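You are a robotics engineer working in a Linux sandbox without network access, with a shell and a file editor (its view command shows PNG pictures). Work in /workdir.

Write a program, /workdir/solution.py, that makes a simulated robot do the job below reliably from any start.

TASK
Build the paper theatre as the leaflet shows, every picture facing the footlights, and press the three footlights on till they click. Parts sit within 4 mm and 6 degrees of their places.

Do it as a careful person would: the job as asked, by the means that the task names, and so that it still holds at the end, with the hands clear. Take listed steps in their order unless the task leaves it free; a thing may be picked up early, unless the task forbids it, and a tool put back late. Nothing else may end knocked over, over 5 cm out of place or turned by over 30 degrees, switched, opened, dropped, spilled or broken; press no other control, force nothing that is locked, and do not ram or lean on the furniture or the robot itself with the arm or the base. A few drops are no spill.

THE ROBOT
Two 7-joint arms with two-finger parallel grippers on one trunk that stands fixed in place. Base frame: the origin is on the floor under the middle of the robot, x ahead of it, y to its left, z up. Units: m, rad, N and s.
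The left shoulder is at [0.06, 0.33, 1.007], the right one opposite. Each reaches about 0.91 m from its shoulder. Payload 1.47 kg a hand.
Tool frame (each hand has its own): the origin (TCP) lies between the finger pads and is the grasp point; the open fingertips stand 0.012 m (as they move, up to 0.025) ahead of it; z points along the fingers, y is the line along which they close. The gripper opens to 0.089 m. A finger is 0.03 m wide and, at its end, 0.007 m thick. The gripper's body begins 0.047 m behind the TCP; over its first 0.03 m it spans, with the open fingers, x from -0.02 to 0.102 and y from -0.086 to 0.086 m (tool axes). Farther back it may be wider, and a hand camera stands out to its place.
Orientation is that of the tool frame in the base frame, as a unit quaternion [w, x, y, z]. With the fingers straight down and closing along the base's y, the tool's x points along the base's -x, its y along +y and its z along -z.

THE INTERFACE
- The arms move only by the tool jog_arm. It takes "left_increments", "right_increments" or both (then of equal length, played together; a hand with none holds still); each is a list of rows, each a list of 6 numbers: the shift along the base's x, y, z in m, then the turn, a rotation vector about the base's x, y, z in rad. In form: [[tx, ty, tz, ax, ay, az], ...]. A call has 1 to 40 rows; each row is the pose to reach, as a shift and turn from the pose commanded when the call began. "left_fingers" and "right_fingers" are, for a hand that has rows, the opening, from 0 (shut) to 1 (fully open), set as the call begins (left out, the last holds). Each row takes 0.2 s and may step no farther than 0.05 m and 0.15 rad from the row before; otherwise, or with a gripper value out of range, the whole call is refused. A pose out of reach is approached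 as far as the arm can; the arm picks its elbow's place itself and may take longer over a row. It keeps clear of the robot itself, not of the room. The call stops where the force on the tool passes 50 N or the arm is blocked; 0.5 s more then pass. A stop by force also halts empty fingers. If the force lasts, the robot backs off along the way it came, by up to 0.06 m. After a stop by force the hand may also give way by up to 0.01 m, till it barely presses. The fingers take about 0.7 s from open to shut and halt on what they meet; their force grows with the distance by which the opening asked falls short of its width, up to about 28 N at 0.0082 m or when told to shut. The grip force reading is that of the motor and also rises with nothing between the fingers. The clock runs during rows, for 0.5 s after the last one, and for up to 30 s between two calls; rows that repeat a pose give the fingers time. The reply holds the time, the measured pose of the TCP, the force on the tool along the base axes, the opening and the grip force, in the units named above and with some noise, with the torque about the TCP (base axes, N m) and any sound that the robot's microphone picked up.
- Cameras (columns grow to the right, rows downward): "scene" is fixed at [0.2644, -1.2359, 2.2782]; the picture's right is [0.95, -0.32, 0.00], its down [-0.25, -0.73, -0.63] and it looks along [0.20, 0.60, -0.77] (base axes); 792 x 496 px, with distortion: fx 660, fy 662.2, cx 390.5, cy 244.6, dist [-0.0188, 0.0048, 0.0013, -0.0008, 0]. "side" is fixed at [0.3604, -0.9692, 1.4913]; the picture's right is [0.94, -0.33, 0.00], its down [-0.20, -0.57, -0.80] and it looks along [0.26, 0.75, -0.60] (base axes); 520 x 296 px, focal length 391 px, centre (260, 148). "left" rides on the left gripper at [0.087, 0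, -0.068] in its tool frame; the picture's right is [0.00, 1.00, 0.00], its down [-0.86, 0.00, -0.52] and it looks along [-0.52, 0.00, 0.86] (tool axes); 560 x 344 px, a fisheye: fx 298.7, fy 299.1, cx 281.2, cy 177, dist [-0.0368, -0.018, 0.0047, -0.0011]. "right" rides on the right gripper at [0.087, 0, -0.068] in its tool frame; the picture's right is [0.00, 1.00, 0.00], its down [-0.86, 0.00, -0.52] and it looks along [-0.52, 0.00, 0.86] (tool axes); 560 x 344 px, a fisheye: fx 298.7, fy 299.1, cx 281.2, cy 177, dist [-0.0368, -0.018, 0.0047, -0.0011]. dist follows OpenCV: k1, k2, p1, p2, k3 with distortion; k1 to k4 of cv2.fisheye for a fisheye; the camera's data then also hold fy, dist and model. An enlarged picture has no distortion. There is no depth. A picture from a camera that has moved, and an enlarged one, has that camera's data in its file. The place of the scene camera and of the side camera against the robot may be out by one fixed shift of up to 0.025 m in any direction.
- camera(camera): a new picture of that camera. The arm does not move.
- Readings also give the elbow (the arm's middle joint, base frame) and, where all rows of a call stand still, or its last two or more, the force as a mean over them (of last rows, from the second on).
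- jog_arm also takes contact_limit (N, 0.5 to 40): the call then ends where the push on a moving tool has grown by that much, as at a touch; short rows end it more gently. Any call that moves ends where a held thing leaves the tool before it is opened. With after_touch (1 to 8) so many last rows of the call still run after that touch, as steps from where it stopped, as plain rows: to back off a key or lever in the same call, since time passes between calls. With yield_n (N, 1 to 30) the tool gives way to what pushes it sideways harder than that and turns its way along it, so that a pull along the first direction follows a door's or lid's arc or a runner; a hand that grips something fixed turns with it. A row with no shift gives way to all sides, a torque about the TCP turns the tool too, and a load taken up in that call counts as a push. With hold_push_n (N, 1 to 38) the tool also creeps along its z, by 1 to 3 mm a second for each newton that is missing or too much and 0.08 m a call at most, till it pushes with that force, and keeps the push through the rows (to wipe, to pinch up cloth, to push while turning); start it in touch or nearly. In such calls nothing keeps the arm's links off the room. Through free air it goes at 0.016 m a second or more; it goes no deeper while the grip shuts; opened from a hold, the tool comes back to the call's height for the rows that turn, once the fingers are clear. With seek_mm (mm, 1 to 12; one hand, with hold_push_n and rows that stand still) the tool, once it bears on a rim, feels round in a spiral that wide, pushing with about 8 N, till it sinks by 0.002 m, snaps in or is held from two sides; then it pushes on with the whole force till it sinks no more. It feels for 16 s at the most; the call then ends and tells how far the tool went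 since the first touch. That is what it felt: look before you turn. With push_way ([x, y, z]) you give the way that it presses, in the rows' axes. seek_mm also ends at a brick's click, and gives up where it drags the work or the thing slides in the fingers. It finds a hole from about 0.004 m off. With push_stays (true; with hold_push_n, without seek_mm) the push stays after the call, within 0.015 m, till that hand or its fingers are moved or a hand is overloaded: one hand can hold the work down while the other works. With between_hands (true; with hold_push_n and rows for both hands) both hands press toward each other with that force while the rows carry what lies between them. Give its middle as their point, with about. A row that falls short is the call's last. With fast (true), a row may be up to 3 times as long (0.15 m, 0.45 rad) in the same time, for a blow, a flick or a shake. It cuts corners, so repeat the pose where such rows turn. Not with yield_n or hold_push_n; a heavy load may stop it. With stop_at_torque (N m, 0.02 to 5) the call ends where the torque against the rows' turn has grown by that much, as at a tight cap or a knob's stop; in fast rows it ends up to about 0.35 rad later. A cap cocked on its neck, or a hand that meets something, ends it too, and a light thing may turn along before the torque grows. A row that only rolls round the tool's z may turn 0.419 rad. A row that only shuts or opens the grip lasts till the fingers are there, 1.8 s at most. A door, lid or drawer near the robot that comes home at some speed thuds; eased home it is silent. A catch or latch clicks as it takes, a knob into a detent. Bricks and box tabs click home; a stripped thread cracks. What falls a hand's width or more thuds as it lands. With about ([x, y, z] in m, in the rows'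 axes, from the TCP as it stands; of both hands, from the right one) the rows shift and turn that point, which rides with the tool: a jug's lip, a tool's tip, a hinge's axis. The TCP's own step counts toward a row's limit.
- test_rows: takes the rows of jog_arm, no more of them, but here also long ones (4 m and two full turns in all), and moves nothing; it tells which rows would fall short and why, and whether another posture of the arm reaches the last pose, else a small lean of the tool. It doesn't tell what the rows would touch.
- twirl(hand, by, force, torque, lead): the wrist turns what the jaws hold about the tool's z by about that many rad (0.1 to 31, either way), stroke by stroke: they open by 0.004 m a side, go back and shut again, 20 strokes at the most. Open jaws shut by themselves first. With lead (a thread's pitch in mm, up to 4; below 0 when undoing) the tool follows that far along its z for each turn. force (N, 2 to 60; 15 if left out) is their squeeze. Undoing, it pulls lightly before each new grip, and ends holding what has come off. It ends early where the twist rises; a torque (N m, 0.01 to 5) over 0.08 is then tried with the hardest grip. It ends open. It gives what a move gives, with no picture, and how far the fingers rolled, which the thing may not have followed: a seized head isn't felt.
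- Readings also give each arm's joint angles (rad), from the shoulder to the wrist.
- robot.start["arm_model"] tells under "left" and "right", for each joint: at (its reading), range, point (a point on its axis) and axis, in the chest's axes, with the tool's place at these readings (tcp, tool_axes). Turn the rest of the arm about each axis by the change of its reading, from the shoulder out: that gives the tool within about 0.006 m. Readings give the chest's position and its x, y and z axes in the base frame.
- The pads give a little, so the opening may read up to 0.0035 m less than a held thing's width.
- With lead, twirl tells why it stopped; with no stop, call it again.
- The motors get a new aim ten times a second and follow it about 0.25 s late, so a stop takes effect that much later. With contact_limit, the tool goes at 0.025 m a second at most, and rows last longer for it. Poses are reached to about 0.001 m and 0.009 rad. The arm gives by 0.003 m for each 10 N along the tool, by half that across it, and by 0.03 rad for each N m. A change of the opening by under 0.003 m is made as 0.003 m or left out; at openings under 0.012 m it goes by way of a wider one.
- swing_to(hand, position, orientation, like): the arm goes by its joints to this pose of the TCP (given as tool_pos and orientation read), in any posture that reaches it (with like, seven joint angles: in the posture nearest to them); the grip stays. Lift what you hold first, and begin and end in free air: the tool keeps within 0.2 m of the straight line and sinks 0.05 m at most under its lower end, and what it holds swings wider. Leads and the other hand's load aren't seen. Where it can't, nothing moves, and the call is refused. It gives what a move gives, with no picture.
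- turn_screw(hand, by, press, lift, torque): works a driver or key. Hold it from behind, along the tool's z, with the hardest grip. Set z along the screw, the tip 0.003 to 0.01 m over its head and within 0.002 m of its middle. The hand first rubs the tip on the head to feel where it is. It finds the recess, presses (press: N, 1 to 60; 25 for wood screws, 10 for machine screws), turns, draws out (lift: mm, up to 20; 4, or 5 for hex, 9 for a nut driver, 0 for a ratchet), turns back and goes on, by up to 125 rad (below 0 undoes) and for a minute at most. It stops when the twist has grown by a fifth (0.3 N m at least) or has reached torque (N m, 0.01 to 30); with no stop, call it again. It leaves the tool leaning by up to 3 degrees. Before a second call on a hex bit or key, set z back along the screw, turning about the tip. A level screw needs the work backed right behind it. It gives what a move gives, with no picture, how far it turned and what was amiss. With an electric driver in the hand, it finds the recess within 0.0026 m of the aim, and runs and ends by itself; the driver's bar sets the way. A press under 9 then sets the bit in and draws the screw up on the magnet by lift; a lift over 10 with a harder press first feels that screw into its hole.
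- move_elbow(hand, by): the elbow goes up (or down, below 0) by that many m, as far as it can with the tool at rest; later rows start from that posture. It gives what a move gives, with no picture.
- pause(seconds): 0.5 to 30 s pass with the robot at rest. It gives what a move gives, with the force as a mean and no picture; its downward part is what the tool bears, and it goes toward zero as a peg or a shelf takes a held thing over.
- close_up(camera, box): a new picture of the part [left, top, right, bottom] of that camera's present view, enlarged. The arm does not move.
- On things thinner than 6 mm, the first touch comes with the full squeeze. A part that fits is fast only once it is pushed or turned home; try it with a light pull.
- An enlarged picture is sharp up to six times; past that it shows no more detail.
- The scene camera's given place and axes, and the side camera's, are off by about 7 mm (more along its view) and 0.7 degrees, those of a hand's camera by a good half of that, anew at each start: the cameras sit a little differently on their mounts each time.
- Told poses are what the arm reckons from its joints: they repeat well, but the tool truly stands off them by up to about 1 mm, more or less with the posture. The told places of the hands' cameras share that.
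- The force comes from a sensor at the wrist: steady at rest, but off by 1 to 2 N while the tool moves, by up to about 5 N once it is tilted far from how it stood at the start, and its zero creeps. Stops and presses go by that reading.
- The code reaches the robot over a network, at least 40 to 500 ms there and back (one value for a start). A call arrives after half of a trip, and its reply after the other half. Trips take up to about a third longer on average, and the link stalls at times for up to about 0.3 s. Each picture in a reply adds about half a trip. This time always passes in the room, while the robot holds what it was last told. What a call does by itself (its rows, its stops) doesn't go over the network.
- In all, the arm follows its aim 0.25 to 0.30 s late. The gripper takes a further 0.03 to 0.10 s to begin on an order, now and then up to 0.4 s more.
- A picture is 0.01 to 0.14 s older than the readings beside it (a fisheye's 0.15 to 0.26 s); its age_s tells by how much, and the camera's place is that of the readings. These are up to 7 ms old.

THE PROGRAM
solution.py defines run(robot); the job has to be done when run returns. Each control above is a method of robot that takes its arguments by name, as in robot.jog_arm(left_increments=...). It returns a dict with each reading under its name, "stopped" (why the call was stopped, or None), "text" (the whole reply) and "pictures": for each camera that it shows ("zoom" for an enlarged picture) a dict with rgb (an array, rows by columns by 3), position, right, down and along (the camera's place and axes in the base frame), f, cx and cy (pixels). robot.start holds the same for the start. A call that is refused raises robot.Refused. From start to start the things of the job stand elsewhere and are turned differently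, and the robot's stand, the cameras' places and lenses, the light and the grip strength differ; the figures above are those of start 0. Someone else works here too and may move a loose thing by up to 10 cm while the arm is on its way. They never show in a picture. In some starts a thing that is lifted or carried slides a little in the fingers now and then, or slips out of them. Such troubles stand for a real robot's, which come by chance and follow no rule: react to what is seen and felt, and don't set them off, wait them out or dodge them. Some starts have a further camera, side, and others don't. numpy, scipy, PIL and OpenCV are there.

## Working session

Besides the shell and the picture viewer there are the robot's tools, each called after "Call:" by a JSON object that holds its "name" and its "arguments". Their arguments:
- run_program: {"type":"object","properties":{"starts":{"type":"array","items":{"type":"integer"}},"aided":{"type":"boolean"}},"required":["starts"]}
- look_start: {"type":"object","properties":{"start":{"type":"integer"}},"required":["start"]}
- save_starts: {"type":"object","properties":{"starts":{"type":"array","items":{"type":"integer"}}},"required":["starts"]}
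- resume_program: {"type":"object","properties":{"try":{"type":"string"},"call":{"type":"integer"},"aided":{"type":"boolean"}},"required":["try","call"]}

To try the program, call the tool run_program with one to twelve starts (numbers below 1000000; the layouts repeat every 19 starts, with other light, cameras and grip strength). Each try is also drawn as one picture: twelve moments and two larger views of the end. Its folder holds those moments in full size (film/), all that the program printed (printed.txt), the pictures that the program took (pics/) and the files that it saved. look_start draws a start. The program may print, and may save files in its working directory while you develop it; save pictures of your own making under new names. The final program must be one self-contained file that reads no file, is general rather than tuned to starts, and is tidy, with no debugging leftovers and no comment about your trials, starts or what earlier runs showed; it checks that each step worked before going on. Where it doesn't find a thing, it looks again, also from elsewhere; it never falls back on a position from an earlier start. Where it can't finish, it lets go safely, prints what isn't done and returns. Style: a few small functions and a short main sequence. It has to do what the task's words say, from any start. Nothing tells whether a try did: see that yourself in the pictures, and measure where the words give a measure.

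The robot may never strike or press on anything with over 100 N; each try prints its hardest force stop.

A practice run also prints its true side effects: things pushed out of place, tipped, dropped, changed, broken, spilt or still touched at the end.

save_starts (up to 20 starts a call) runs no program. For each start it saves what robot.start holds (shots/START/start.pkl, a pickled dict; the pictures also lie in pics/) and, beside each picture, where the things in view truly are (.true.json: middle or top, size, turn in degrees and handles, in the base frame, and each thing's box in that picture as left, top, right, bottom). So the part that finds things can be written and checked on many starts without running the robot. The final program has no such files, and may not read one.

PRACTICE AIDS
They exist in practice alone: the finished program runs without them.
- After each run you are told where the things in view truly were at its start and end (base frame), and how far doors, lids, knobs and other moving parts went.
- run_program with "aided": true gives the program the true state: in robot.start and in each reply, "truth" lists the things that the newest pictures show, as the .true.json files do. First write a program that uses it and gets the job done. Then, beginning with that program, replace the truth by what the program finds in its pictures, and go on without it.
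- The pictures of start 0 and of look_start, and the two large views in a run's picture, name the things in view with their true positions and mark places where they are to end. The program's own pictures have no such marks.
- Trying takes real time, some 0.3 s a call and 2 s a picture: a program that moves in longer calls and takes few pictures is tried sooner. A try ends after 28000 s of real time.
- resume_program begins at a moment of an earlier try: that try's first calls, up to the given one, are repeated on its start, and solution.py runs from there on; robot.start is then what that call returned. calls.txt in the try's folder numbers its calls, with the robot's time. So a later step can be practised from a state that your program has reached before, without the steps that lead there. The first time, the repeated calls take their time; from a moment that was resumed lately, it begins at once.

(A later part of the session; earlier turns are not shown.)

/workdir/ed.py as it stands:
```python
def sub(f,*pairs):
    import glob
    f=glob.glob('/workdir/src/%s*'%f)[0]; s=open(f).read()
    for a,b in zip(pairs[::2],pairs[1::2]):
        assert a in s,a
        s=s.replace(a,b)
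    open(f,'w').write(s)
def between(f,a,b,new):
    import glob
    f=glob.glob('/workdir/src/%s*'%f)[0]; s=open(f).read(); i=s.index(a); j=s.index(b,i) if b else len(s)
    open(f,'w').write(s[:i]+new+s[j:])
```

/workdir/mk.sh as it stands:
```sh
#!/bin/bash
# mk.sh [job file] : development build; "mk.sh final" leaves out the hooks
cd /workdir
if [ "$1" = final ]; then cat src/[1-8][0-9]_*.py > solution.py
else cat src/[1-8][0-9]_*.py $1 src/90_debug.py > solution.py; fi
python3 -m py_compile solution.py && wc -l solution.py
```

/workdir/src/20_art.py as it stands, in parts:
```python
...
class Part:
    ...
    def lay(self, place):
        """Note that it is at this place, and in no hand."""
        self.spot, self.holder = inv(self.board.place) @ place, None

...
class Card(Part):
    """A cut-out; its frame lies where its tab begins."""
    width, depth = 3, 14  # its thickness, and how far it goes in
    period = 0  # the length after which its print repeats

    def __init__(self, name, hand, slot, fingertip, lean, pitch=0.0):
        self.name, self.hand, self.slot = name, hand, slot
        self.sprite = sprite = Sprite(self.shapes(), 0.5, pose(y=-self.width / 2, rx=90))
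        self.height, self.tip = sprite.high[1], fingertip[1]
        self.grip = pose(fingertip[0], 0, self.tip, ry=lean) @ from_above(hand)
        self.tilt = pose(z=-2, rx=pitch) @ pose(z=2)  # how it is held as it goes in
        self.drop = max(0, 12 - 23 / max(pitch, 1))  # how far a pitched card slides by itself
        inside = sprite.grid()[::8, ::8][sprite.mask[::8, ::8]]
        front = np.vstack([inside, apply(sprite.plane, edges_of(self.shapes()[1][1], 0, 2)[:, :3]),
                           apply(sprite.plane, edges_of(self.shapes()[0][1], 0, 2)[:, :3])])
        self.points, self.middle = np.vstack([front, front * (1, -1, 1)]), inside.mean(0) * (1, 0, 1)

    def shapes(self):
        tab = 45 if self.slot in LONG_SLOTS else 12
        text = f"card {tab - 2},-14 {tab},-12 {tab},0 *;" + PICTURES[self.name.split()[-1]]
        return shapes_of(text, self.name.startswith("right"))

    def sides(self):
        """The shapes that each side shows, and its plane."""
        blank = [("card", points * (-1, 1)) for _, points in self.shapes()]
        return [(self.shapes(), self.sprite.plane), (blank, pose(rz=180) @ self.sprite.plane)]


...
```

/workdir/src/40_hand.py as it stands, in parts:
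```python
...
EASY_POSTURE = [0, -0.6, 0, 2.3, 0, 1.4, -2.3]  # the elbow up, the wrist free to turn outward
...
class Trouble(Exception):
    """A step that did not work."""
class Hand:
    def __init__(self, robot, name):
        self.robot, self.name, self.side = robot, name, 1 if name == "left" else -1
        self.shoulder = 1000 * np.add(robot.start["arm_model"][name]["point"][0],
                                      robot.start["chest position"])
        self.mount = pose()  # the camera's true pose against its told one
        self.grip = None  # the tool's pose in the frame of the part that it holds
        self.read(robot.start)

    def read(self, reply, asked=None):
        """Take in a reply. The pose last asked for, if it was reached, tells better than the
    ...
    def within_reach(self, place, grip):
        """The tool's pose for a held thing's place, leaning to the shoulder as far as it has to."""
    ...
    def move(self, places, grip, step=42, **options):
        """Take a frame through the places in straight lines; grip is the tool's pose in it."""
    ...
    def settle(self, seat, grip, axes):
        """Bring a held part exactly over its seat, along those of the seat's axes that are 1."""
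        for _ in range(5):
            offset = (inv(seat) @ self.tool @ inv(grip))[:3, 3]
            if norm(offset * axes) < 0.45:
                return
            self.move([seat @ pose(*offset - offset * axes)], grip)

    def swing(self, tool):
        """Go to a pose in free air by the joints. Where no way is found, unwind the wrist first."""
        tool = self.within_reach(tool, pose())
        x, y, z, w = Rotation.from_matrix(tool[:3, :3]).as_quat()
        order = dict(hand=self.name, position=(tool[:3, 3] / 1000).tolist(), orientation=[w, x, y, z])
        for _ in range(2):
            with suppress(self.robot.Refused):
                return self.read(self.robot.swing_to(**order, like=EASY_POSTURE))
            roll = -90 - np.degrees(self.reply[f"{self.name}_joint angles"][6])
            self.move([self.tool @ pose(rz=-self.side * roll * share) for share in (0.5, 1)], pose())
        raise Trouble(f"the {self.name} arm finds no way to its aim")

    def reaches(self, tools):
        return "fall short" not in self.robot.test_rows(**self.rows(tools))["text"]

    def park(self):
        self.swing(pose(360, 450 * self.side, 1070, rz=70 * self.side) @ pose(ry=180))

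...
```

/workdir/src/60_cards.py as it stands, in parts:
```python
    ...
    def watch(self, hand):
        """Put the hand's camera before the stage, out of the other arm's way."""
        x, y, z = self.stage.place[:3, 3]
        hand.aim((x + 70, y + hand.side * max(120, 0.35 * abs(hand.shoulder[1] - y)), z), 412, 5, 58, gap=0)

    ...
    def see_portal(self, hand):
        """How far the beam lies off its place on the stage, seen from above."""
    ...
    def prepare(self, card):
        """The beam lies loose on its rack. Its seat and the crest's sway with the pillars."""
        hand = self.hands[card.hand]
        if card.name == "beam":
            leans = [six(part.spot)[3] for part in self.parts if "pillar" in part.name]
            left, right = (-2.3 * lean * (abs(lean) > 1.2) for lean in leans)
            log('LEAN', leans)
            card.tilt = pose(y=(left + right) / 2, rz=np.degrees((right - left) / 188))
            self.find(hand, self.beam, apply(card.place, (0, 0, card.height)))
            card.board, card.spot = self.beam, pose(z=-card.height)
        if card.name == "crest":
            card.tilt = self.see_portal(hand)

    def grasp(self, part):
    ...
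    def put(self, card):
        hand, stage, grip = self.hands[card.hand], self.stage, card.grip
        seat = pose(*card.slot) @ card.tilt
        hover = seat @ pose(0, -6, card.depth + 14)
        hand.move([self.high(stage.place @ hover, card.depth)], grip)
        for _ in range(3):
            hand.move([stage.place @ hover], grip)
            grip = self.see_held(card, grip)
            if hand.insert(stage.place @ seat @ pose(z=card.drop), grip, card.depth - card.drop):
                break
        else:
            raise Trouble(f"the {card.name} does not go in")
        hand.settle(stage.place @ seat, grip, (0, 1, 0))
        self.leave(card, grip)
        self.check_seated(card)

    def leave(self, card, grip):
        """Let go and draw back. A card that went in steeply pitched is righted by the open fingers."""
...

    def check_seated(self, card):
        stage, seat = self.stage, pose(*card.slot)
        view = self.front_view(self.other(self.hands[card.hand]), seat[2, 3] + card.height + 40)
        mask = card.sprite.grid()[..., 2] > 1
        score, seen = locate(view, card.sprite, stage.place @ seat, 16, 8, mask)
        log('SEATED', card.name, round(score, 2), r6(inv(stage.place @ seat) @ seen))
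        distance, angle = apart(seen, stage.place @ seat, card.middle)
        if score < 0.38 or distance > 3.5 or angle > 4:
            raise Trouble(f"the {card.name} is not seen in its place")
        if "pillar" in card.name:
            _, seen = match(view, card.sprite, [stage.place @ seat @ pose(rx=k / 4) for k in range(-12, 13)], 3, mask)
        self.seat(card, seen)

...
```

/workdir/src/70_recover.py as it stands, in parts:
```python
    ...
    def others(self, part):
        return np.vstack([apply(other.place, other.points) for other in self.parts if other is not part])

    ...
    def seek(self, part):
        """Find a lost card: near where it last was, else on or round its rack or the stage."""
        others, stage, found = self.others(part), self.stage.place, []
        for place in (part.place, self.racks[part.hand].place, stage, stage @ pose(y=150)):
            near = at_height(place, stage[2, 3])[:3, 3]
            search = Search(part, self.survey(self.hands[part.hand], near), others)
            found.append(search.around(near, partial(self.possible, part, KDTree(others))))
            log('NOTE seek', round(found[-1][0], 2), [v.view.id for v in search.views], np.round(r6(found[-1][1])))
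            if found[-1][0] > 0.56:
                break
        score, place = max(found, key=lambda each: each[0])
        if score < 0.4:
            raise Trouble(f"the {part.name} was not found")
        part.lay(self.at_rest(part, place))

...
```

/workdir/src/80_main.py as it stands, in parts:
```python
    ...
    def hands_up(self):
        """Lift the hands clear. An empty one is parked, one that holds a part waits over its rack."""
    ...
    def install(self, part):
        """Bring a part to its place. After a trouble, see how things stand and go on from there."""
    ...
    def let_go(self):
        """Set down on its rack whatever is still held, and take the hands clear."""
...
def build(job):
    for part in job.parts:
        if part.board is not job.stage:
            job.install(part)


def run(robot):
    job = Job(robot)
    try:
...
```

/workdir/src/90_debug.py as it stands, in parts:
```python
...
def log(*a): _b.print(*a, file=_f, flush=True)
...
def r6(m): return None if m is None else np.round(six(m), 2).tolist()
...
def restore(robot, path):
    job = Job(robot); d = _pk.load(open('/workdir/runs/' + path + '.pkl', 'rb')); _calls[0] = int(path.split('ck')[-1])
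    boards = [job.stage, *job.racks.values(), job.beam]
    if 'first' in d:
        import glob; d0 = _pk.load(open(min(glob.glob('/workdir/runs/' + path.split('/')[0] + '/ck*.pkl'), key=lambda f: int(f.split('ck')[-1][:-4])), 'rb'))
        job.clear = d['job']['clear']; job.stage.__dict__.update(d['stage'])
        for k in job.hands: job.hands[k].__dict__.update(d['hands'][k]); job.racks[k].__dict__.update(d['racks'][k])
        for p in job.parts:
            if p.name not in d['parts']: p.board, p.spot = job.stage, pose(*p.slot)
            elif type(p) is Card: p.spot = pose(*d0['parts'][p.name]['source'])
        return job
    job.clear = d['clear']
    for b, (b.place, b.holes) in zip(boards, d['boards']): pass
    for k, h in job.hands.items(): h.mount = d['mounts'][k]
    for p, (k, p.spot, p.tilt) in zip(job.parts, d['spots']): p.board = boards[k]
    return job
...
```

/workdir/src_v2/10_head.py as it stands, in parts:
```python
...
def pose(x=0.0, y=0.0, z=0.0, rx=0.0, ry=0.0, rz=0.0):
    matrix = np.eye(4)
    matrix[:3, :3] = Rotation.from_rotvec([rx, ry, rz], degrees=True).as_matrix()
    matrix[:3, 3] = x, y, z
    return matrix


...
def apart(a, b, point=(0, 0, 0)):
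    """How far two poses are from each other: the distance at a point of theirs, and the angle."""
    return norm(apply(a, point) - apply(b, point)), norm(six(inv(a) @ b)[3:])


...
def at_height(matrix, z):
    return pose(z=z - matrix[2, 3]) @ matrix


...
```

```bash
cd /workdir; python3 - <<'E'
from ed import *
between('40','    def swing(self','    def reaches(','''    def try_swing(self, tool):
        x, y, z, w = Rotation.from_matrix(tool[:3, :3]).as_quat()
        with suppress(self.robot.Refused):
            self.read(self.robot.swing_to(hand=self.name, position=(tool[:3, 3] / 1000).tolist(),
                                          orientation=[w, x, y, z], like=EASY_POSTURE))
            return not self.reply["stopped"]
        return False

    def swing(self, tool):
        """Go to a pose in free air by the joints: at once, else by way of the parking place, else
        with the wrist unwound first."""
        tool = self.within_reach(tool, pose())
        for _ in range(2):
            if self.try_swing(tool) or self.try_swing(self.parking) and self.try_swing(tool):
                return
            roll = self.side * (90 + np.degrees(self.reply[f"{self.name}_joint angles"][6]))
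            self.move([self.tool @ pose(rz=roll * share) for share in (0.5, 1)], pose())
        raise Trouble(f"the {self.name} arm finds no way to its aim")

''')
sub('40','self.swing(pose(360, 450 * self.side, 1070, rz=70 * self.side) @ pose(ry=180))','self.swing(self.parking)',
'''        self.mount = pose()  #''','''        self.parking = pose(360, 450 * self.side, 1070, rz=70 * self.side) @ pose(ry=180)
        self.mount = pose()  #''')
sub('20','''    period = 0  # the length after which its print repeats
''','''    period = 0  # the length after which its print repeats
    sway = pose()  # how far leaning pillars have taken its seat out of place
''')
sub('60','card.tilt = pose(y=','card.sway = pose(y=','card.tilt = self.see_portal(hand)','card.sway = self.see_portal(hand)',
'''        seat = pose(*card.slot) @ card.tilt
''','''        seat = pose(*card.slot) @ card.tilt @ card.sway
''','''        hand.settle(stage.place @ seat, grip, (0, 1, 0))
        self.leave(card, grip)
''','''        hand.settle(stage.place @ seat @ inv(card.sway), grip, (0, 1, 0))
        self.leave(card, grip)
        if card.name in ("beam", "crest"):
            self.straighten(card)
''','''    def check_seated(self, card):''','''    def straighten(self, card):
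        """Where the pillars lean in their slots, draw them upright by the beam or the crest."""
        hand, seat = self.hands[card.hand], self.stage.place @ pose(*card.slot)
        for _ in range(3):
            card.lay(seat @ self.see_portal(hand))
            if max(apart(card.place, seat, end)[0] for end in self.beam.corners) < 2.7:
                break
            log('NOTE straighten', r6(inv(seat) @ card.place))
            hand.move([card.place @ pose(z=60)], card.grip)
            self.grasp(card)
            hand.move([seat], hand.grip, step=2)
            hand.settle(seat, hand.grip, (0, 1, 0))
            self.leave(card, hand.grip)
        self.watch(hand)

    def check_seated(self, card):''')
sub('70','''        others, stage, found = self.others(part), self.stage.place, []
        for place in (part.place, self.racks[part.hand].place, stage, stage @ pose(y=150)):
            near = at_height(place, stage[2, 3])[:3, 3]
''','''        others, stage, found = self.others(part), self.stage.place, []
        seat = stage @ pose(*part.slot)
        last = seat if apart(part.place, seat)[0] < 20 else at_height(part.place, stage[2, 3])
        for place in (last, self.racks[part.hand].place, stage, stage @ pose(y=150)):
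            near = place[:3, 3]
''')
sub('80','''            job.install(part)

''','''            job.install(part)
    job.hands_up()
    job.straighten(next(part for part in job.parts if part.name == "crest"))

''')
sub('90',"for p, (k, p.spot, p.tilt) in","for p, (k, p.spot, _) in")
E
grep -n "===== right pillar\|===== beam" runs/046_start40/log.txt;  awk '/===== beam/,0' runs/046_start40/log.txt | grep "leave\|check_seated" | cut -c1-60
cat > e.py <<'E'
FROM=2
def run(robot):
    job=restore(robot,'046_start40/ck384'); beam=job.parts[14]
    job.straighten(beam); job.check_seated(beam)
    job.install(job.parts[15])
    crest=job.parts[15]; hand=job.hands['left']
    for y in (4.5,-4.5):
        seat=job.stage.place@pose(*crest.slot)
        hand.move([seat@pose(z=60)],crest.grip); job.grasp(crest); hand.move([seat@pose(y=y)],hand.grip,step=2); job.leave(crest,hand.grip)
        job.hands_up()
        job.straighten(crest)
    job.hands_up()
    job.seek(crest); log('NOTE',r6(inv(seat)@crest.place))
    job.seek(beam); log('NOTE',r6(inv(job.stage.place@pose(*beam.slot))@beam.place))
    job.let_go()
E
./mk.sh e.py
```

```text
518:===== right pillar 356
558:===== beam 384
  #405 t722.7 r fingers/leave/put n2 at [502.3, -204.3, 923.
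  #406 t724.4 r leave/put n5 at [502.0, -204.6, 953.0] e [-0
  #407 t727.3 r leave/put n11 at [549.7, -372.9, 956.4] e [0
  #408 view 82 l front_view/check_seated/put (560, 560)
1625 solution.py
```

```bash
cd /workdir; ls; wc -l src/*; cat e.py; cat mk.sh
```

```text
__pycache__
all.txt
both.sh
cal11.pkl
cases.py
design.py
dev.py
e.py
e28.py
ed.py
edrop.py
epush.py
faces.pkl
ik.py
lg.sh
mk.sh
p1.py
p2.py
p3.py
p4.py
p5.py
p6.py
p7.py
pics
runs
shapes.py
shots
solution.py
src
src_v1
src_v2
start0
tab.py
v
x1.py
xlib.py
   83 src/10_head.py
  237 src/20_art.py
  126 src/30_see.py
  146 src/35_seek.py
  182 src/40_hand.py
   88 src/45_grips.py
  178 src/50_job.py
  251 src/60_cards.py
  177 src/70_recover.py
   62 src/80_main.py
   80 src/90_debug.py
   60 src/vis0.py
 1670 total
FROM=2
def run(robot):
    job=restore(robot,'046_start40/ck384'); beam=job.parts[14]
    job.straighten(beam); job.check_seated(beam)
    job.install(job.parts[15])
    crest=job.parts[15]; hand=job.hands['left']
    for y in (4.5,-4.5):
        seat=job.stage.place@pose(*crest.slot)
        hand.move([seat@pose(z=60)],crest.grip); job.grasp(crest); hand.move([seat@pose(y=y)],hand.grip,step=2); job.leave(crest,hand.grip)
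        job.hands_up()
        job.straighten(crest)
    job.hands_up()
    job.seek(crest); log('NOTE',r6(inv(seat)@crest.place))
    job.seek(beam); log('NOTE',r6(inv(job.stage.place@pose(*beam.slot))@beam.place))
    job.let_go()
#!/bin/bash
# mk.sh [job file] : development build; "mk.sh final" leaves out the hooks
cd /workdir
if [ "$1" = final ]; then cat src/[1-8][0-9]_*.py > solution.py
else cat src/[1-8][0-9]_*.py $1 src/90_debug.py > solution.py; fi
python3 -m py_compile solution.py && wc -l solution.py
```

```bash
cd /workdir; cat src/10_head* src/30_see* src/35_seek*; cut -c1-200 src/20_art* | head -60
```

```text
"""Build the paper theatre as its leaflet shows.

The hand cameras are calibrated on the stage, the racks are drawn within reach and the stage is
turned to face the robot. Then the parts go in, in the leaflet's order: one hand carries a part by
its faces while the camera of the other measures how it hangs and checks that it is seated.

Lengths are in mm and angles in degrees. A pose is a 4 x 4 matrix. In the frame of every piece of
the kit x points to the audience's right, y away from the audience and z up.
"""
from contextlib import suppress
from functools import cache, partial
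from itertools import islice, product

import cv2
import numpy as np
from numpy.linalg import inv, norm
from scipy.fft import fftshift, irfft2, rfft2
from scipy.optimize import least_squares, linear_sum_assignment
from scipy.spatial import KDTree
from scipy.spatial.transform import Rotation


# ---------------------------------------------------------------------------------------- geometry

def pose(x=0.0, y=0.0, z=0.0, rx=0.0, ry=0.0, rz=0.0):
    matrix = np.eye(4)
    matrix[:3, :3] = Rotation.from_rotvec([rx, ry, rz], degrees=True).as_matrix()
    matrix[:3, 3] = x, y, z
    return matrix


def poses(numbers):
    """Many poses at once, from rows of six numbers."""
    matrices = np.tile(np.eye(4), (len(numbers), 1, 1))
    matrices[:, :3, :3] = Rotation.from_rotvec(numbers[:, 3:], degrees=True).as_matrix()
    matrices[:, :3, 3] = numbers[:, :3]
    return matrices


def six(matrix):
    """The six numbers from which pose() makes this matrix."""
    return np.r_[matrix[:3, 3], Rotation.from_matrix(matrix[:3, :3]).as_rotvec(degrees=True)]


def apply(matrix, points):
    return np.asarray(points, float) @ matrix[:3, :3].T + matrix[:3, 3]


def unit(vector):
    return np.asarray(vector, float) / norm(vector)


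def yaw(matrix):
    return np.degrees(np.arctan2(matrix[1, 0], matrix[0, 0]))


def apart(a, b, point=(0, 0, 0)):
    """How far two poses are from each other: the distance at a point of theirs, and the angle."""
    return norm(apply(a, point) - apply(b, point)), norm(six(inv(a) @ b)[3:])


def blend(a, b, share):
    return a @ pose(*six(inv(a) @ b) * share)


def turned(matrix, pivot, turn):
    """The pose after a turn (a rotation vector in the base frame) about a point."""
    return pose(*pivot, *turn) @ pose(*-np.asarray(pivot)) @ matrix


def turn_between(a, b):
    """The shortest turn that takes one direction into another."""
    return Rotation.align_vectors([b], [a])[0].as_rotvec(degrees=True)


def at_height(matrix, z):
    return pose(z=z - matrix[2, 3]) @ matrix


def box(x, y, z):
    return np.array([(a, b, c) for a in x for b in y for c in z], float)


# ------------------------------------------------------------------------------------------ seeing

CAMERA = pose(87, 0, -68, ry=-31.15) @ pose(rz=90)  # a hand's camera in its tool frame, as told
FINGER_SIDE = pose(x=15, ry=90)  # the plane of the fingers' sides that face the camera
FINGER_EDGES = np.array(  # their outer edges and ends in that plane, when they are wide open
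    [row for s in (-1, 1) for k in np.linspace(0, 1, 6)
     for row in ((-8 * k, 51.9 * s, 0, 0, -s, 0), (-9.9, (47.5 + 2.5 * k) * s, 0, 1, 0, 0))])


class View:
    """A picture and the pose of the camera that took it."""

    def __init__(self, picture, camera):
        self.picture, self.camera = picture, camera
        self.rgb = cv2.GaussianBlur(picture["rgb"].astype(np.float32), (0, 0), 0.7)

    def pixels(self, points):
        lens = self.picture
        local = apply(inv(self.camera), points)
        across, depth = local[..., :2], local[..., 2:]
        scale = 1 / np.maximum(depth, 1)
        if lens.get("model") == "fisheye":
            radius = norm(across, axis=-1, keepdims=True) + 1e-9
            angle = np.arctan2(radius, depth)
            scale = angle * np.polyval([*lens["dist"][::-1], 1], angle ** 2) / radius
        focal = lens["f"], lens.get("fy", lens["f"])
        return across * scale * focal + (lens["cx"] - 0.5, lens["cy"] - 0.5)

    def colours(self, points):
        """The colours seen at a grid of points; NaN where they lie outside the picture."""
        pixels = self.pixels(points).astype(np.float32)
        return cv2.remap(self.rgb, pixels, None, cv2.INTER_LINEAR, borderValue=(np.nan,) * 3)


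def features(rgb):
    """What pictures are compared by: red against the table's green, yellow against blue, light."""
    red, green, blue = np.log(np.moveaxis(rgb, -1, 0) + 20)
    return np.dstack([0.5 * np.tanh((red - green + 0.05) / 0.15), green - blue, (red + green) / 2])


def match(view, sprite, places, span, mask=True):
    """The best score and place of a sprite, shifted in its plane by up to span from the places."""
    margin = int(span / sprite.cell)
    grid, mask = sprite.grid(margin), (sprite.mask & mask).astype(np.uint8)
    sought, best = features(sprite.rgb) * sprite.weights, (-1.0, places[0])
    for place in places:
        seen = view.colours(apply(place, grid))
        seen[np.isnan(seen).any(2)] = COLOURS["grey"]
        scores = cv2.matchTemplate(features(seen) * sprite.weights, sought, cv2.TM_CCOEFF_NORMED, mask=mask)
        _, score, _, at = cv2.minMaxLoc(np.where(np.abs(scores) < 1, scores, 0))
        if score > best[0]:
            shift = sprite.plane[:3, :2] @ (np.subtract(at, margin) * sprite.cell)
            best = score, place @ pose(*shift)
    return best


def locate(view, sprite, place, span, roll, mask=True):
    """The score and place of an upright sprite within a shift of span and that roll of the place."""
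    for step, span in ((roll / 4, span), (roll / 20, 2)):
        score, place = match(view, sprite, [place @ pose(ry=step * k) for k in range(-4, 5)], span, mask)
    return score, place


def edge_hits(view, edges, tint, place, reach):
    """The edge points that show within reach of this place: the points, their pixels, and the
    factors that turn a miss in pixels into mm across the edge."""
    points, inward = edges[:, :3], edges[:, 3:]
    along = np.cross(inward, (0, 0, 1))
    offsets = np.arange(-reach - 0.6, reach + 0.61, 0.15)
    lines = points[:, None] + offsets[:, None] * inward[:, None]
    seen = np.mean([view.colours(apply(place, lines + k * along[:, None])) for k in (-1, 0, 1)], 0)
    shade = seen @ tint
    rise = np.nan_to_num(shade[:, 8:] - shade[:, :-8])
    peak, rows = rise[:, 1:-1].argmax(1) + 1, np.arange(len(edges))
    before, top, after = (rise[rows, peak + k] for k in (-1, 0, 1))
    sharp = (top > before) & (top > after) & (top > 1.5 + 0.1 * np.abs(shade[rows, peak + 8]))
    offset = offsets[peak + 4] + 0.075 * (before - after) / np.minimum(before - 2 * top + after, -1e-6)
    found = (points + offset[:, None] * inward)[sharp]
    pixels = view.pixels(apply(place, found))
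    normal = (view.pixels(apply(place, found + along[sharp])) - pixels)[:, ::-1] * (1, -1)
    per_mm = ((view.pixels(apply(place, found + inward[sharp])) - pixels) * normal).sum(1)
    return edges[sharp], pixels, normal / per_mm[:, None]


def misses(view, place, hits):
    edges, pixels, factors = hits
    return ((view.pixels(apply(place, edges[:, :3])) - pixels) * factors).sum(1)


def fit(view, board, place, free=(0, 1, 5)):
    """The board's place refined on its edges, or None if they are not near there. free names those
    of the six numbers of a pose that may change."""
    basis = np.eye(6)[list(free)]
    for reach in (12, 5, 2, 1):
        hits = edge_hits(view, board.edges(), board.tint, place, reach)
        if len(hits[0]) < 25:
            return None
        step = least_squares(lambda x: misses(view, place @ pose(*x @ basis), hits),
                             np.zeros(len(free)), loss="cauchy", f_scale=reach / 6)
        place = place @ pose(*step.x @ basis)
    enough = np.abs(hits[0][np.abs(step.fun) < 0.8, 3:5]).sum(0) >= board.size[::-1] / 10
    return place if enough.all() else None


def solve_mount(sightings, stage):
    """A camera's pose on its mount and the stage's place, from pairs of a view and the place that
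    the stage seemed to have in it. The open fingers, seen in each view, steady the result."""
    guess = pose(*sightings[0][1][:3, 3], rz=yaw(sightings[0][1]))
    marks = [(view, edge_hits(view, stage.edges(), stage.tint, place, 1), None)
             for view, place in sightings]

    def all_misses(x):
        back, place = inv(pose(*x[:6])), guess @ pose(*x[6:9], rz=x[9])
        return np.concatenate([
            misses(view, view.camera @ back @ inv(view.camera) @ place, hits) if fixed is None
            else 2 * misses(view, view.camera @ back @ fixed, hits) for view, hits, fixed in marks])

    x = least_squares(all_misses, np.zeros(10)).x
    fixed = inv(CAMERA) @ FINGER_SIDE
    for view, _ in sightings:
        place = view.camera @ inv(pose(*x[:6])) @ fixed
        marks.append((view, edge_hits(view, FINGER_EDGES, (-1, -1, -1), place, 2), fixed))
    x = least_squares(all_misses, x, loss="soft_l1", f_scale=0.4).x
    return pose(*x[:6]), guess @ pose(*x[6:9], rz=x[9])


# --------------------------------------------------------------------- seeing a part that lies anyhow

CELL = 2  # the step at which a part's sides are compared with pictures
P = dict(front=(1.5, 1.5, 1, 0.3), back=(0, 0, 0.5, 1), tol=0.15, lam=1, blam=3, btol=0.04, sigma=1.6, bias=0.08)


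def soften(rgb):
    """A picture's features and the strength of its edges, blurred so that a near miss still counts."""
    rise = np.hypot(*np.gradient(np.log(rgb + 20), axis=(0, 1))).max(2)
    return cv2.GaussianBlur(np.dstack([features(rgb), rise ** 2 / (rise ** 2 + 0.04 ** 2)]), (0, 0), P['sigma'])


class SoftView:
    """A softened view that knows how far off the other parts are, which may hide the one sought."""

    def __init__(self, view, others):
        self.view, self.eye, self.soft = view, view.camera[:3, 3], soften(view.rgb)
        self.depth = np.full(view.rgb.shape[:2], 1e4, np.float32)
        pixels = view.pixels(others).round().astype(int)[:, ::-1].clip(0, np.subtract(self.depth.shape, 1))
        np.minimum.at(self.depth, tuple(pixels.T), norm(others - self.eye, axis=1))
        self.depth = cv2.morphologyEx(self.depth, cv2.MORPH_OPEN, np.ones((9, 9)))

    def at(self, points):
        """What is seen toward each point of a grid, and whether the point itself is in sight."""
        pixels = self.view.pixels(points).astype(np.float32)
        seen = cv2.remap(self.soft, pixels, None, cv2.INTER_LINEAR, borderMode=cv2.BORDER_REPLICATE)
        return seen, cv2.remap(self.depth, pixels, None, cv2.INTER_NEAREST) > norm(points - self.eye, axis=2)


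class Side:
    """One side of a part, as it would look in a softened picture. A printed side is told by its
    print; a blank one by its outline and its even colour."""

    def __init__(self, shapes, plane):
        self.blank = len({colour for colour, _ in shapes} - {"slot"}) == 1
        self.weights = np.float32(P['back'] if self.blank else P['front'])
        sprite = Sprite(shapes, CELL / 4, plane, border=2.5)
        self.frame = plane @ pose(*(sprite.low + sprite.high) / 2)
        self.grid, inside = sprite.grid()[::4, ::4], np.uint8(sprite.mask)
        self.mask = (cv2.dilate(inside, np.ones((5, 5))) if self.blank else inside)[::4, ::4] > 0
        self.core = cv2.erode(inside, np.ones((11, 11)))[::4, ::4][self.mask] > 0
        if not self.blank:
            sprite.rgb[~sprite.mask] = COLOURS["grey"]
        self.look = soften(cv2.GaussianBlur(sprite.rgb, (0, 0), 0.7))[::4, ::4]

    def likeness(self, view, places):
        """How much the view looks like this side at each of the places, and how well it sees it."""
        seen, shown = view.at(self.grid[self.mask] @ places[:, :3, :3].swapaxes(1, 2) + places[:, None, :3, 3])
        look, share = self.look[self.mask], shown / (shown.sum(1, keepdims=True) + 1e-3)
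        if self.blank:
            off_colour = (norm((seen - look)[..., :2] - (0.02, -0.04), axis=2) * share)[:, self.core].sum(1) / self.core.mean()
            off_colour = P['blam'] * np.maximum(0, off_colour - P['btol']) + P['bias']
        else:
            off_colour = norm((share[:, None] @ (seen - look))[:, 0, :2], axis=1)
            off_colour = P['lam'] * np.maximum(0, off_colour - P['tol'])
        seen, look = ((each - share[:, None] @ each) * self.weights for each in (seen, look))
        both, spread, own = (np.einsum("ijk,ijk,ij->i", a, b, share) for a, b in ((seen, look), (seen, seen), (look, look)))
        eye = (inv(places @ self.frame) @ (*view.eye, 1))[:, :3]
        squarely = np.clip(eye[:, 2] / norm(eye, axis=1) - 0.2, 0, 0.5)
        return both / np.sqrt((spread + 0.01) * (own + 0.001)) - off_colour, squarely * shown.mean(1) ** 1.5

    def sightings(self, view, near):
        """For each way that this side may be turned: its best score in the view, and the two places
        of the part that look like this from the camera. Their distance from it is left open."""
        size = 160
        screen = pose(*near, *turn_between((0, 0, 1), view.eye - near))
        y, x = CELL * (np.mgrid[:size, :size] - size // 2)
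        spots = apply(screen, np.dstack([x, y, 0 * x]))
        seen = np.moveaxis(view.at(spots)[0] * self.weights, 2, 0)
        seen = rfft2([*seen, (seen ** 2).sum(0)])
        tilts = [(0, 0), *[(a, 38) for a in range(0, 180, 45)], *[(a, 58) for a in range(0, 180, 30)]]
        for axis, tilt in tilts:
            for spin in np.arange(0, 360, 420 / max(self.mask.shape)):
                twins = [pose(rz=axis) @ pose(rx=angle) @ pose(rz=spin) for angle in (tilt, -tilt)]
                corner = apply(twins[0] @ inv(self.frame), self.grid[0, 0])[:2]
                warp = np.c_[twins[0][:2, :2], corner / CELL + size // 2], (size, size)
                mask = cv2.warpAffine(np.float32(self.mask), *warp).round()
                look = cv2.warpAffine(self.look * self.weights, *warp)
                look = np.moveaxis(look - look[mask > 0].mean(0), 2, 0) * mask
                *sums, squares = irfft2(seen * rfft2(mask).conj())
                spread = np.sqrt(squares - np.square(sums).sum(0) / mask.sum() + 0.01 * mask.sum())
                scores = irfft2((seen[:4] * rfft2(look).conj()).sum(0)) / spread / norm(look)
                _, score, _, at = cv2.minMaxLoc(fftshift(scores))
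                there = turned(screen, view.eye, turn_between(near - view.eye, spots[at[::-1]] - view.eye))
                yield score, there[:3, 3], [there @ twin @ inv(self.frame) for twin in twins]


class Search:
    """Finds the whole pose of a part from several views of it."""

    def __init__(self, part, views, others):
        self.part, self.views = part, [SoftView(view, others) for view in views]
        self.sides = [Side(*side) for side in part.sides()]
        self.random = np.random.default_rng(0)

    def scores(self, places):
        total, weights = np.zeros(len(places)), 0.12
        for view in self.views:
            for side in self.sides:
                if (inv(places @ side.frame) @ (*view.eye, 1))[:, 2].max() > 30:
                    score, weight = side.likeness(view, places)
                    total, weights = total + score * weight, weights + weight
        return total / weights

    def best(self, places):
        return places[self.scores(np.array(places)).argmax()]

    def refine(self, place, rounds, frame=None, spread=(2, 2, 2, 6, 6, 6)):
        """The best score and place nearby, by drawing ever closer round the best of random tries.
        They spread along and about the axes of a frame, given in the part's own."""
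        frame = pose(*self.part.middle) if frame is None else frame
        mean, scatter = np.zeros(6), np.diag(np.square(spread))
        for _ in range(rounds):
            steps = np.vstack([mean, self.random.multivariate_normal(mean, scatter, 35)])
            places = place @ frame @ poses(steps) @ inv(frame)
            scores = self.scores(places)
            best = np.argsort(-scores)[:7]
            scatter = 0.6 * scatter + 0.4 * (steps[best] - mean).T @ (steps[best] - mean) / len(best)
            mean = steps[best].mean(0)
        return scores[best[0]], places[best[0]]

    def guesses(self, view, near):
        """Rough places from one view, each at the distance that suits all views best."""
        for side in self.sides[:2]:
            spots = []
            for _, spot, twins in sorted(side.sightings(view, near), key=lambda each: -each[0]):
                if len(spots) < 8 and sum(norm(spot - other) < 20 for other in spots) < 2:
                    spots.append(spot)
                    ray = spot - view.eye
                    shifts = [ray * (near[2] + z - spot[2]) / ray[2] for z in range(-32, 80, 2)]
                    for place in twins:
                        yield self.best([pose(*shift) @ place for shift in shifts])

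    def around(self, near, possible):
        """The best score and place near a point, of those places that are possible."""
        def best_of(places, rounds, count):
            found = [self.refine(place, rounds) for place in places]
            return [place for _, place in sorted(found, key=lambda each: -each[0] - possible(each[1]))[:count]]

        places = [place for view in self.views for place in self.guesses(view, near)]
        places = best_of(best_of(places, 4, 20), 8, 14)
        self.found = [(self.scores(p[None])[0], p) for p in places if possible(p)]; places = places[:3]
        place, = best_of([place @ pose(k * self.part.period) for place in places for k in (-1, 0, 1)], 14, 1)
        return self.scores(place[None])[0] * possible(place), place


# ----------------------------------------------------------------------------------------- the kit

LONG_SLOTS = [(0, 68), (0, 95)]  # the backdrop's, in the stage and in the rack
FINGERTIP = 24.6  # how far the shut fingers reach beyond the tool's origin

COLOURS = dict(card=(172, 158, 132), leaf=(70, 92, 46), fir=(38, 68, 46), bark=(86, 54, 34),
               rust=(146, 78, 30), gold=(156, 118, 42), red=(126, 34, 36), blue=(56, 76, 104),
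               grey=(116, 110, 106), night=(32, 42, 76), hill=(52, 72, 70), white=(215, 210, 200),
               table=(100, 125, 113), beech=(212, 160, 98), walnut=(104, 76, 66),
               birch=(226, 202, 160), slot=(50, 32, 18))

# Each picture is a list of "colour x,z x,z ..." shapes, painted in turn; the first is the outline.
# Two pairs are an ellipse (middle, radii). A "*" adds the mirror image of the points before it.
PICTURES = {
    "backdrop": """night 88,0 88,124 *; blue 88,0 88,84 *; hill 88,0 88,50 *; fir 88,0 88,33 *;
        card 19.5,98 12,12""",
    "pine": """card 20,0 17,9 22,16 19,26 20,33 17,43 18,49 14,64 11,77 1,114 *; bark 3,5 3,20 *;
        leaf 19,0 14,5 5,7 *; fir 3,18 21,17 13,33 19,33 12,49 17,49 10,63 13,63 8,76 10,76 0,112 *""",
    "oak": """card -20,0 21,0 19,6 1,11 -1,17 -1,52 13,71 22,74 27,84 22,107 12,112 -5,113 -16,109
        -20,99 -22,80 -20,71 -14,66 -13,14; bark -16,4 -12,17 -13,68 -3,68 -3,60 8,73 12,73 -3,53
        -3,17 1,6; leaf 19,0 14,5 5,7 *; rust -6,80 15,13; gold -5,99 14,13; rust 13,85 13,12;
        rust 11,100 11,10""",
    "pillar": """card -16,0 16,0 16,20 13,25 17,41 15,53 24,82 31,123 7,123 7,130 4,132 -4,132 -7,130
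        -7,123 -16,123; red 10,19 10,123 29,123 22,82 13,52 16,40; gold 15,0 15,18 *;
        gold 15,113 15,123 *""",
    "cottage": """card -23,0 23,0 23,25 29,30 19,48 19,58 10,58 7,53 -16,53 -29,30 -23,25;
        red 27,30 15,51 *; bark 11,51 17,48 17,57 11,57; blue 5,0 5,21 *; gold -14,17 4,5;
        gold 14,17 4,5""",
    "deer": """card -23,0 23,0 18,9 17,22 20,35 14,39 -5,40 -9,46 -4,58 -8,65 -22,65 -25,46 -18,37
        -16,9; leaf 22,0 16,5 5,7 *; rust 1,29 17,8; rust -15,32 -16,45 -10,47 -6,35; rust -16,47 7,4;
        rust -13,4 -11,24 -4,24 -4,4 -7,4 -8,22 -10,4; rust 7,4 7,24 14,24 16,4 13,4 11,22 10,4""",
    "fern": """card 21,0 18,8 23,25 15,33 1,35 *; leaf 19,0 10,7 17,13 22,25 19,25 8,14 13,31 10,32
        3,16 2,33 *""",
    "fox": """card -20,0 20,0 14,9 14,24 20,29 12,35 10,42 -1,42 -4,30 -9,26 -16,30 -19,24 -16,8;
        leaf 18,0 14,5 5,7 *; rust 2,14 9,12; rust -10,14 7,10; rust -1,25 0,41 4,35 8,41 10,34 19,29
        8,25; card 6,18 3,7; card -14,24 3,3""",
    "toadstool": """card 16,0 12,9 15,18 14,25 8,31 1,33 *; leaf 15,0 11,5 4,7 *; card 3,2 3,18 *;
        red 14,18 12,25 7,30 1,32 *""",
    "hare": """card -17,0 17,0 15,15 8,21 2,24 1,40 -10,40 -12,28 -15,21 -12,12; leaf 15,0 11,5 4,7 *;
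        grey 3,11 10,8; grey -7,20 6,5; grey -7,31 2,7; grey -2,31 2,7""",
    "crest": """gold 43,0 38,8 26,14 16,17 13,24 8,29 1,31 *; red 0,15 10,10;
        card 0,11 4,9 3,14 7,17 2,18 0,22 *""",
    "footlight": "birch 0,0 10,10; gold 0,0 7.5,7.5; white 0,0.3 5.7,5.7",
    "pin": "birch 0,0 3.4,3.4; gold 0,0 1.9,2",
}


class Sprite:
    """A flat picture of a thing, to be sought in the cameras' pictures."""

    def __init__(self, shapes, cell, plane, weights=(1, 1, 1), border=0):
        self.cell, self.plane, self.weights = cell, plane, np.float32(weights)
        corners = np.vstack([points for _, points in shapes])
        self.low, self.high = corners.min(0) - border, corners.max(0) + border
        self.size = np.ceil((self.high - self.low) / cell).astype(int)
        canvas = np.full((*4 * self.size[::-1], 4), (*COLOURS["slot"], 0), np.uint8)
        for colour, points in shapes:
            pixels = np.round(((points - self.low) * 4 / cell - 0.5) * 16).astype(np.int32)
            cv2.fillPoly(canvas, [pixels], COLOURS[colour] + (255,), shift=4)
        small = cv2.resize(canvas, tuple(self.size), interpolation=cv2.INTER_AREA)
```

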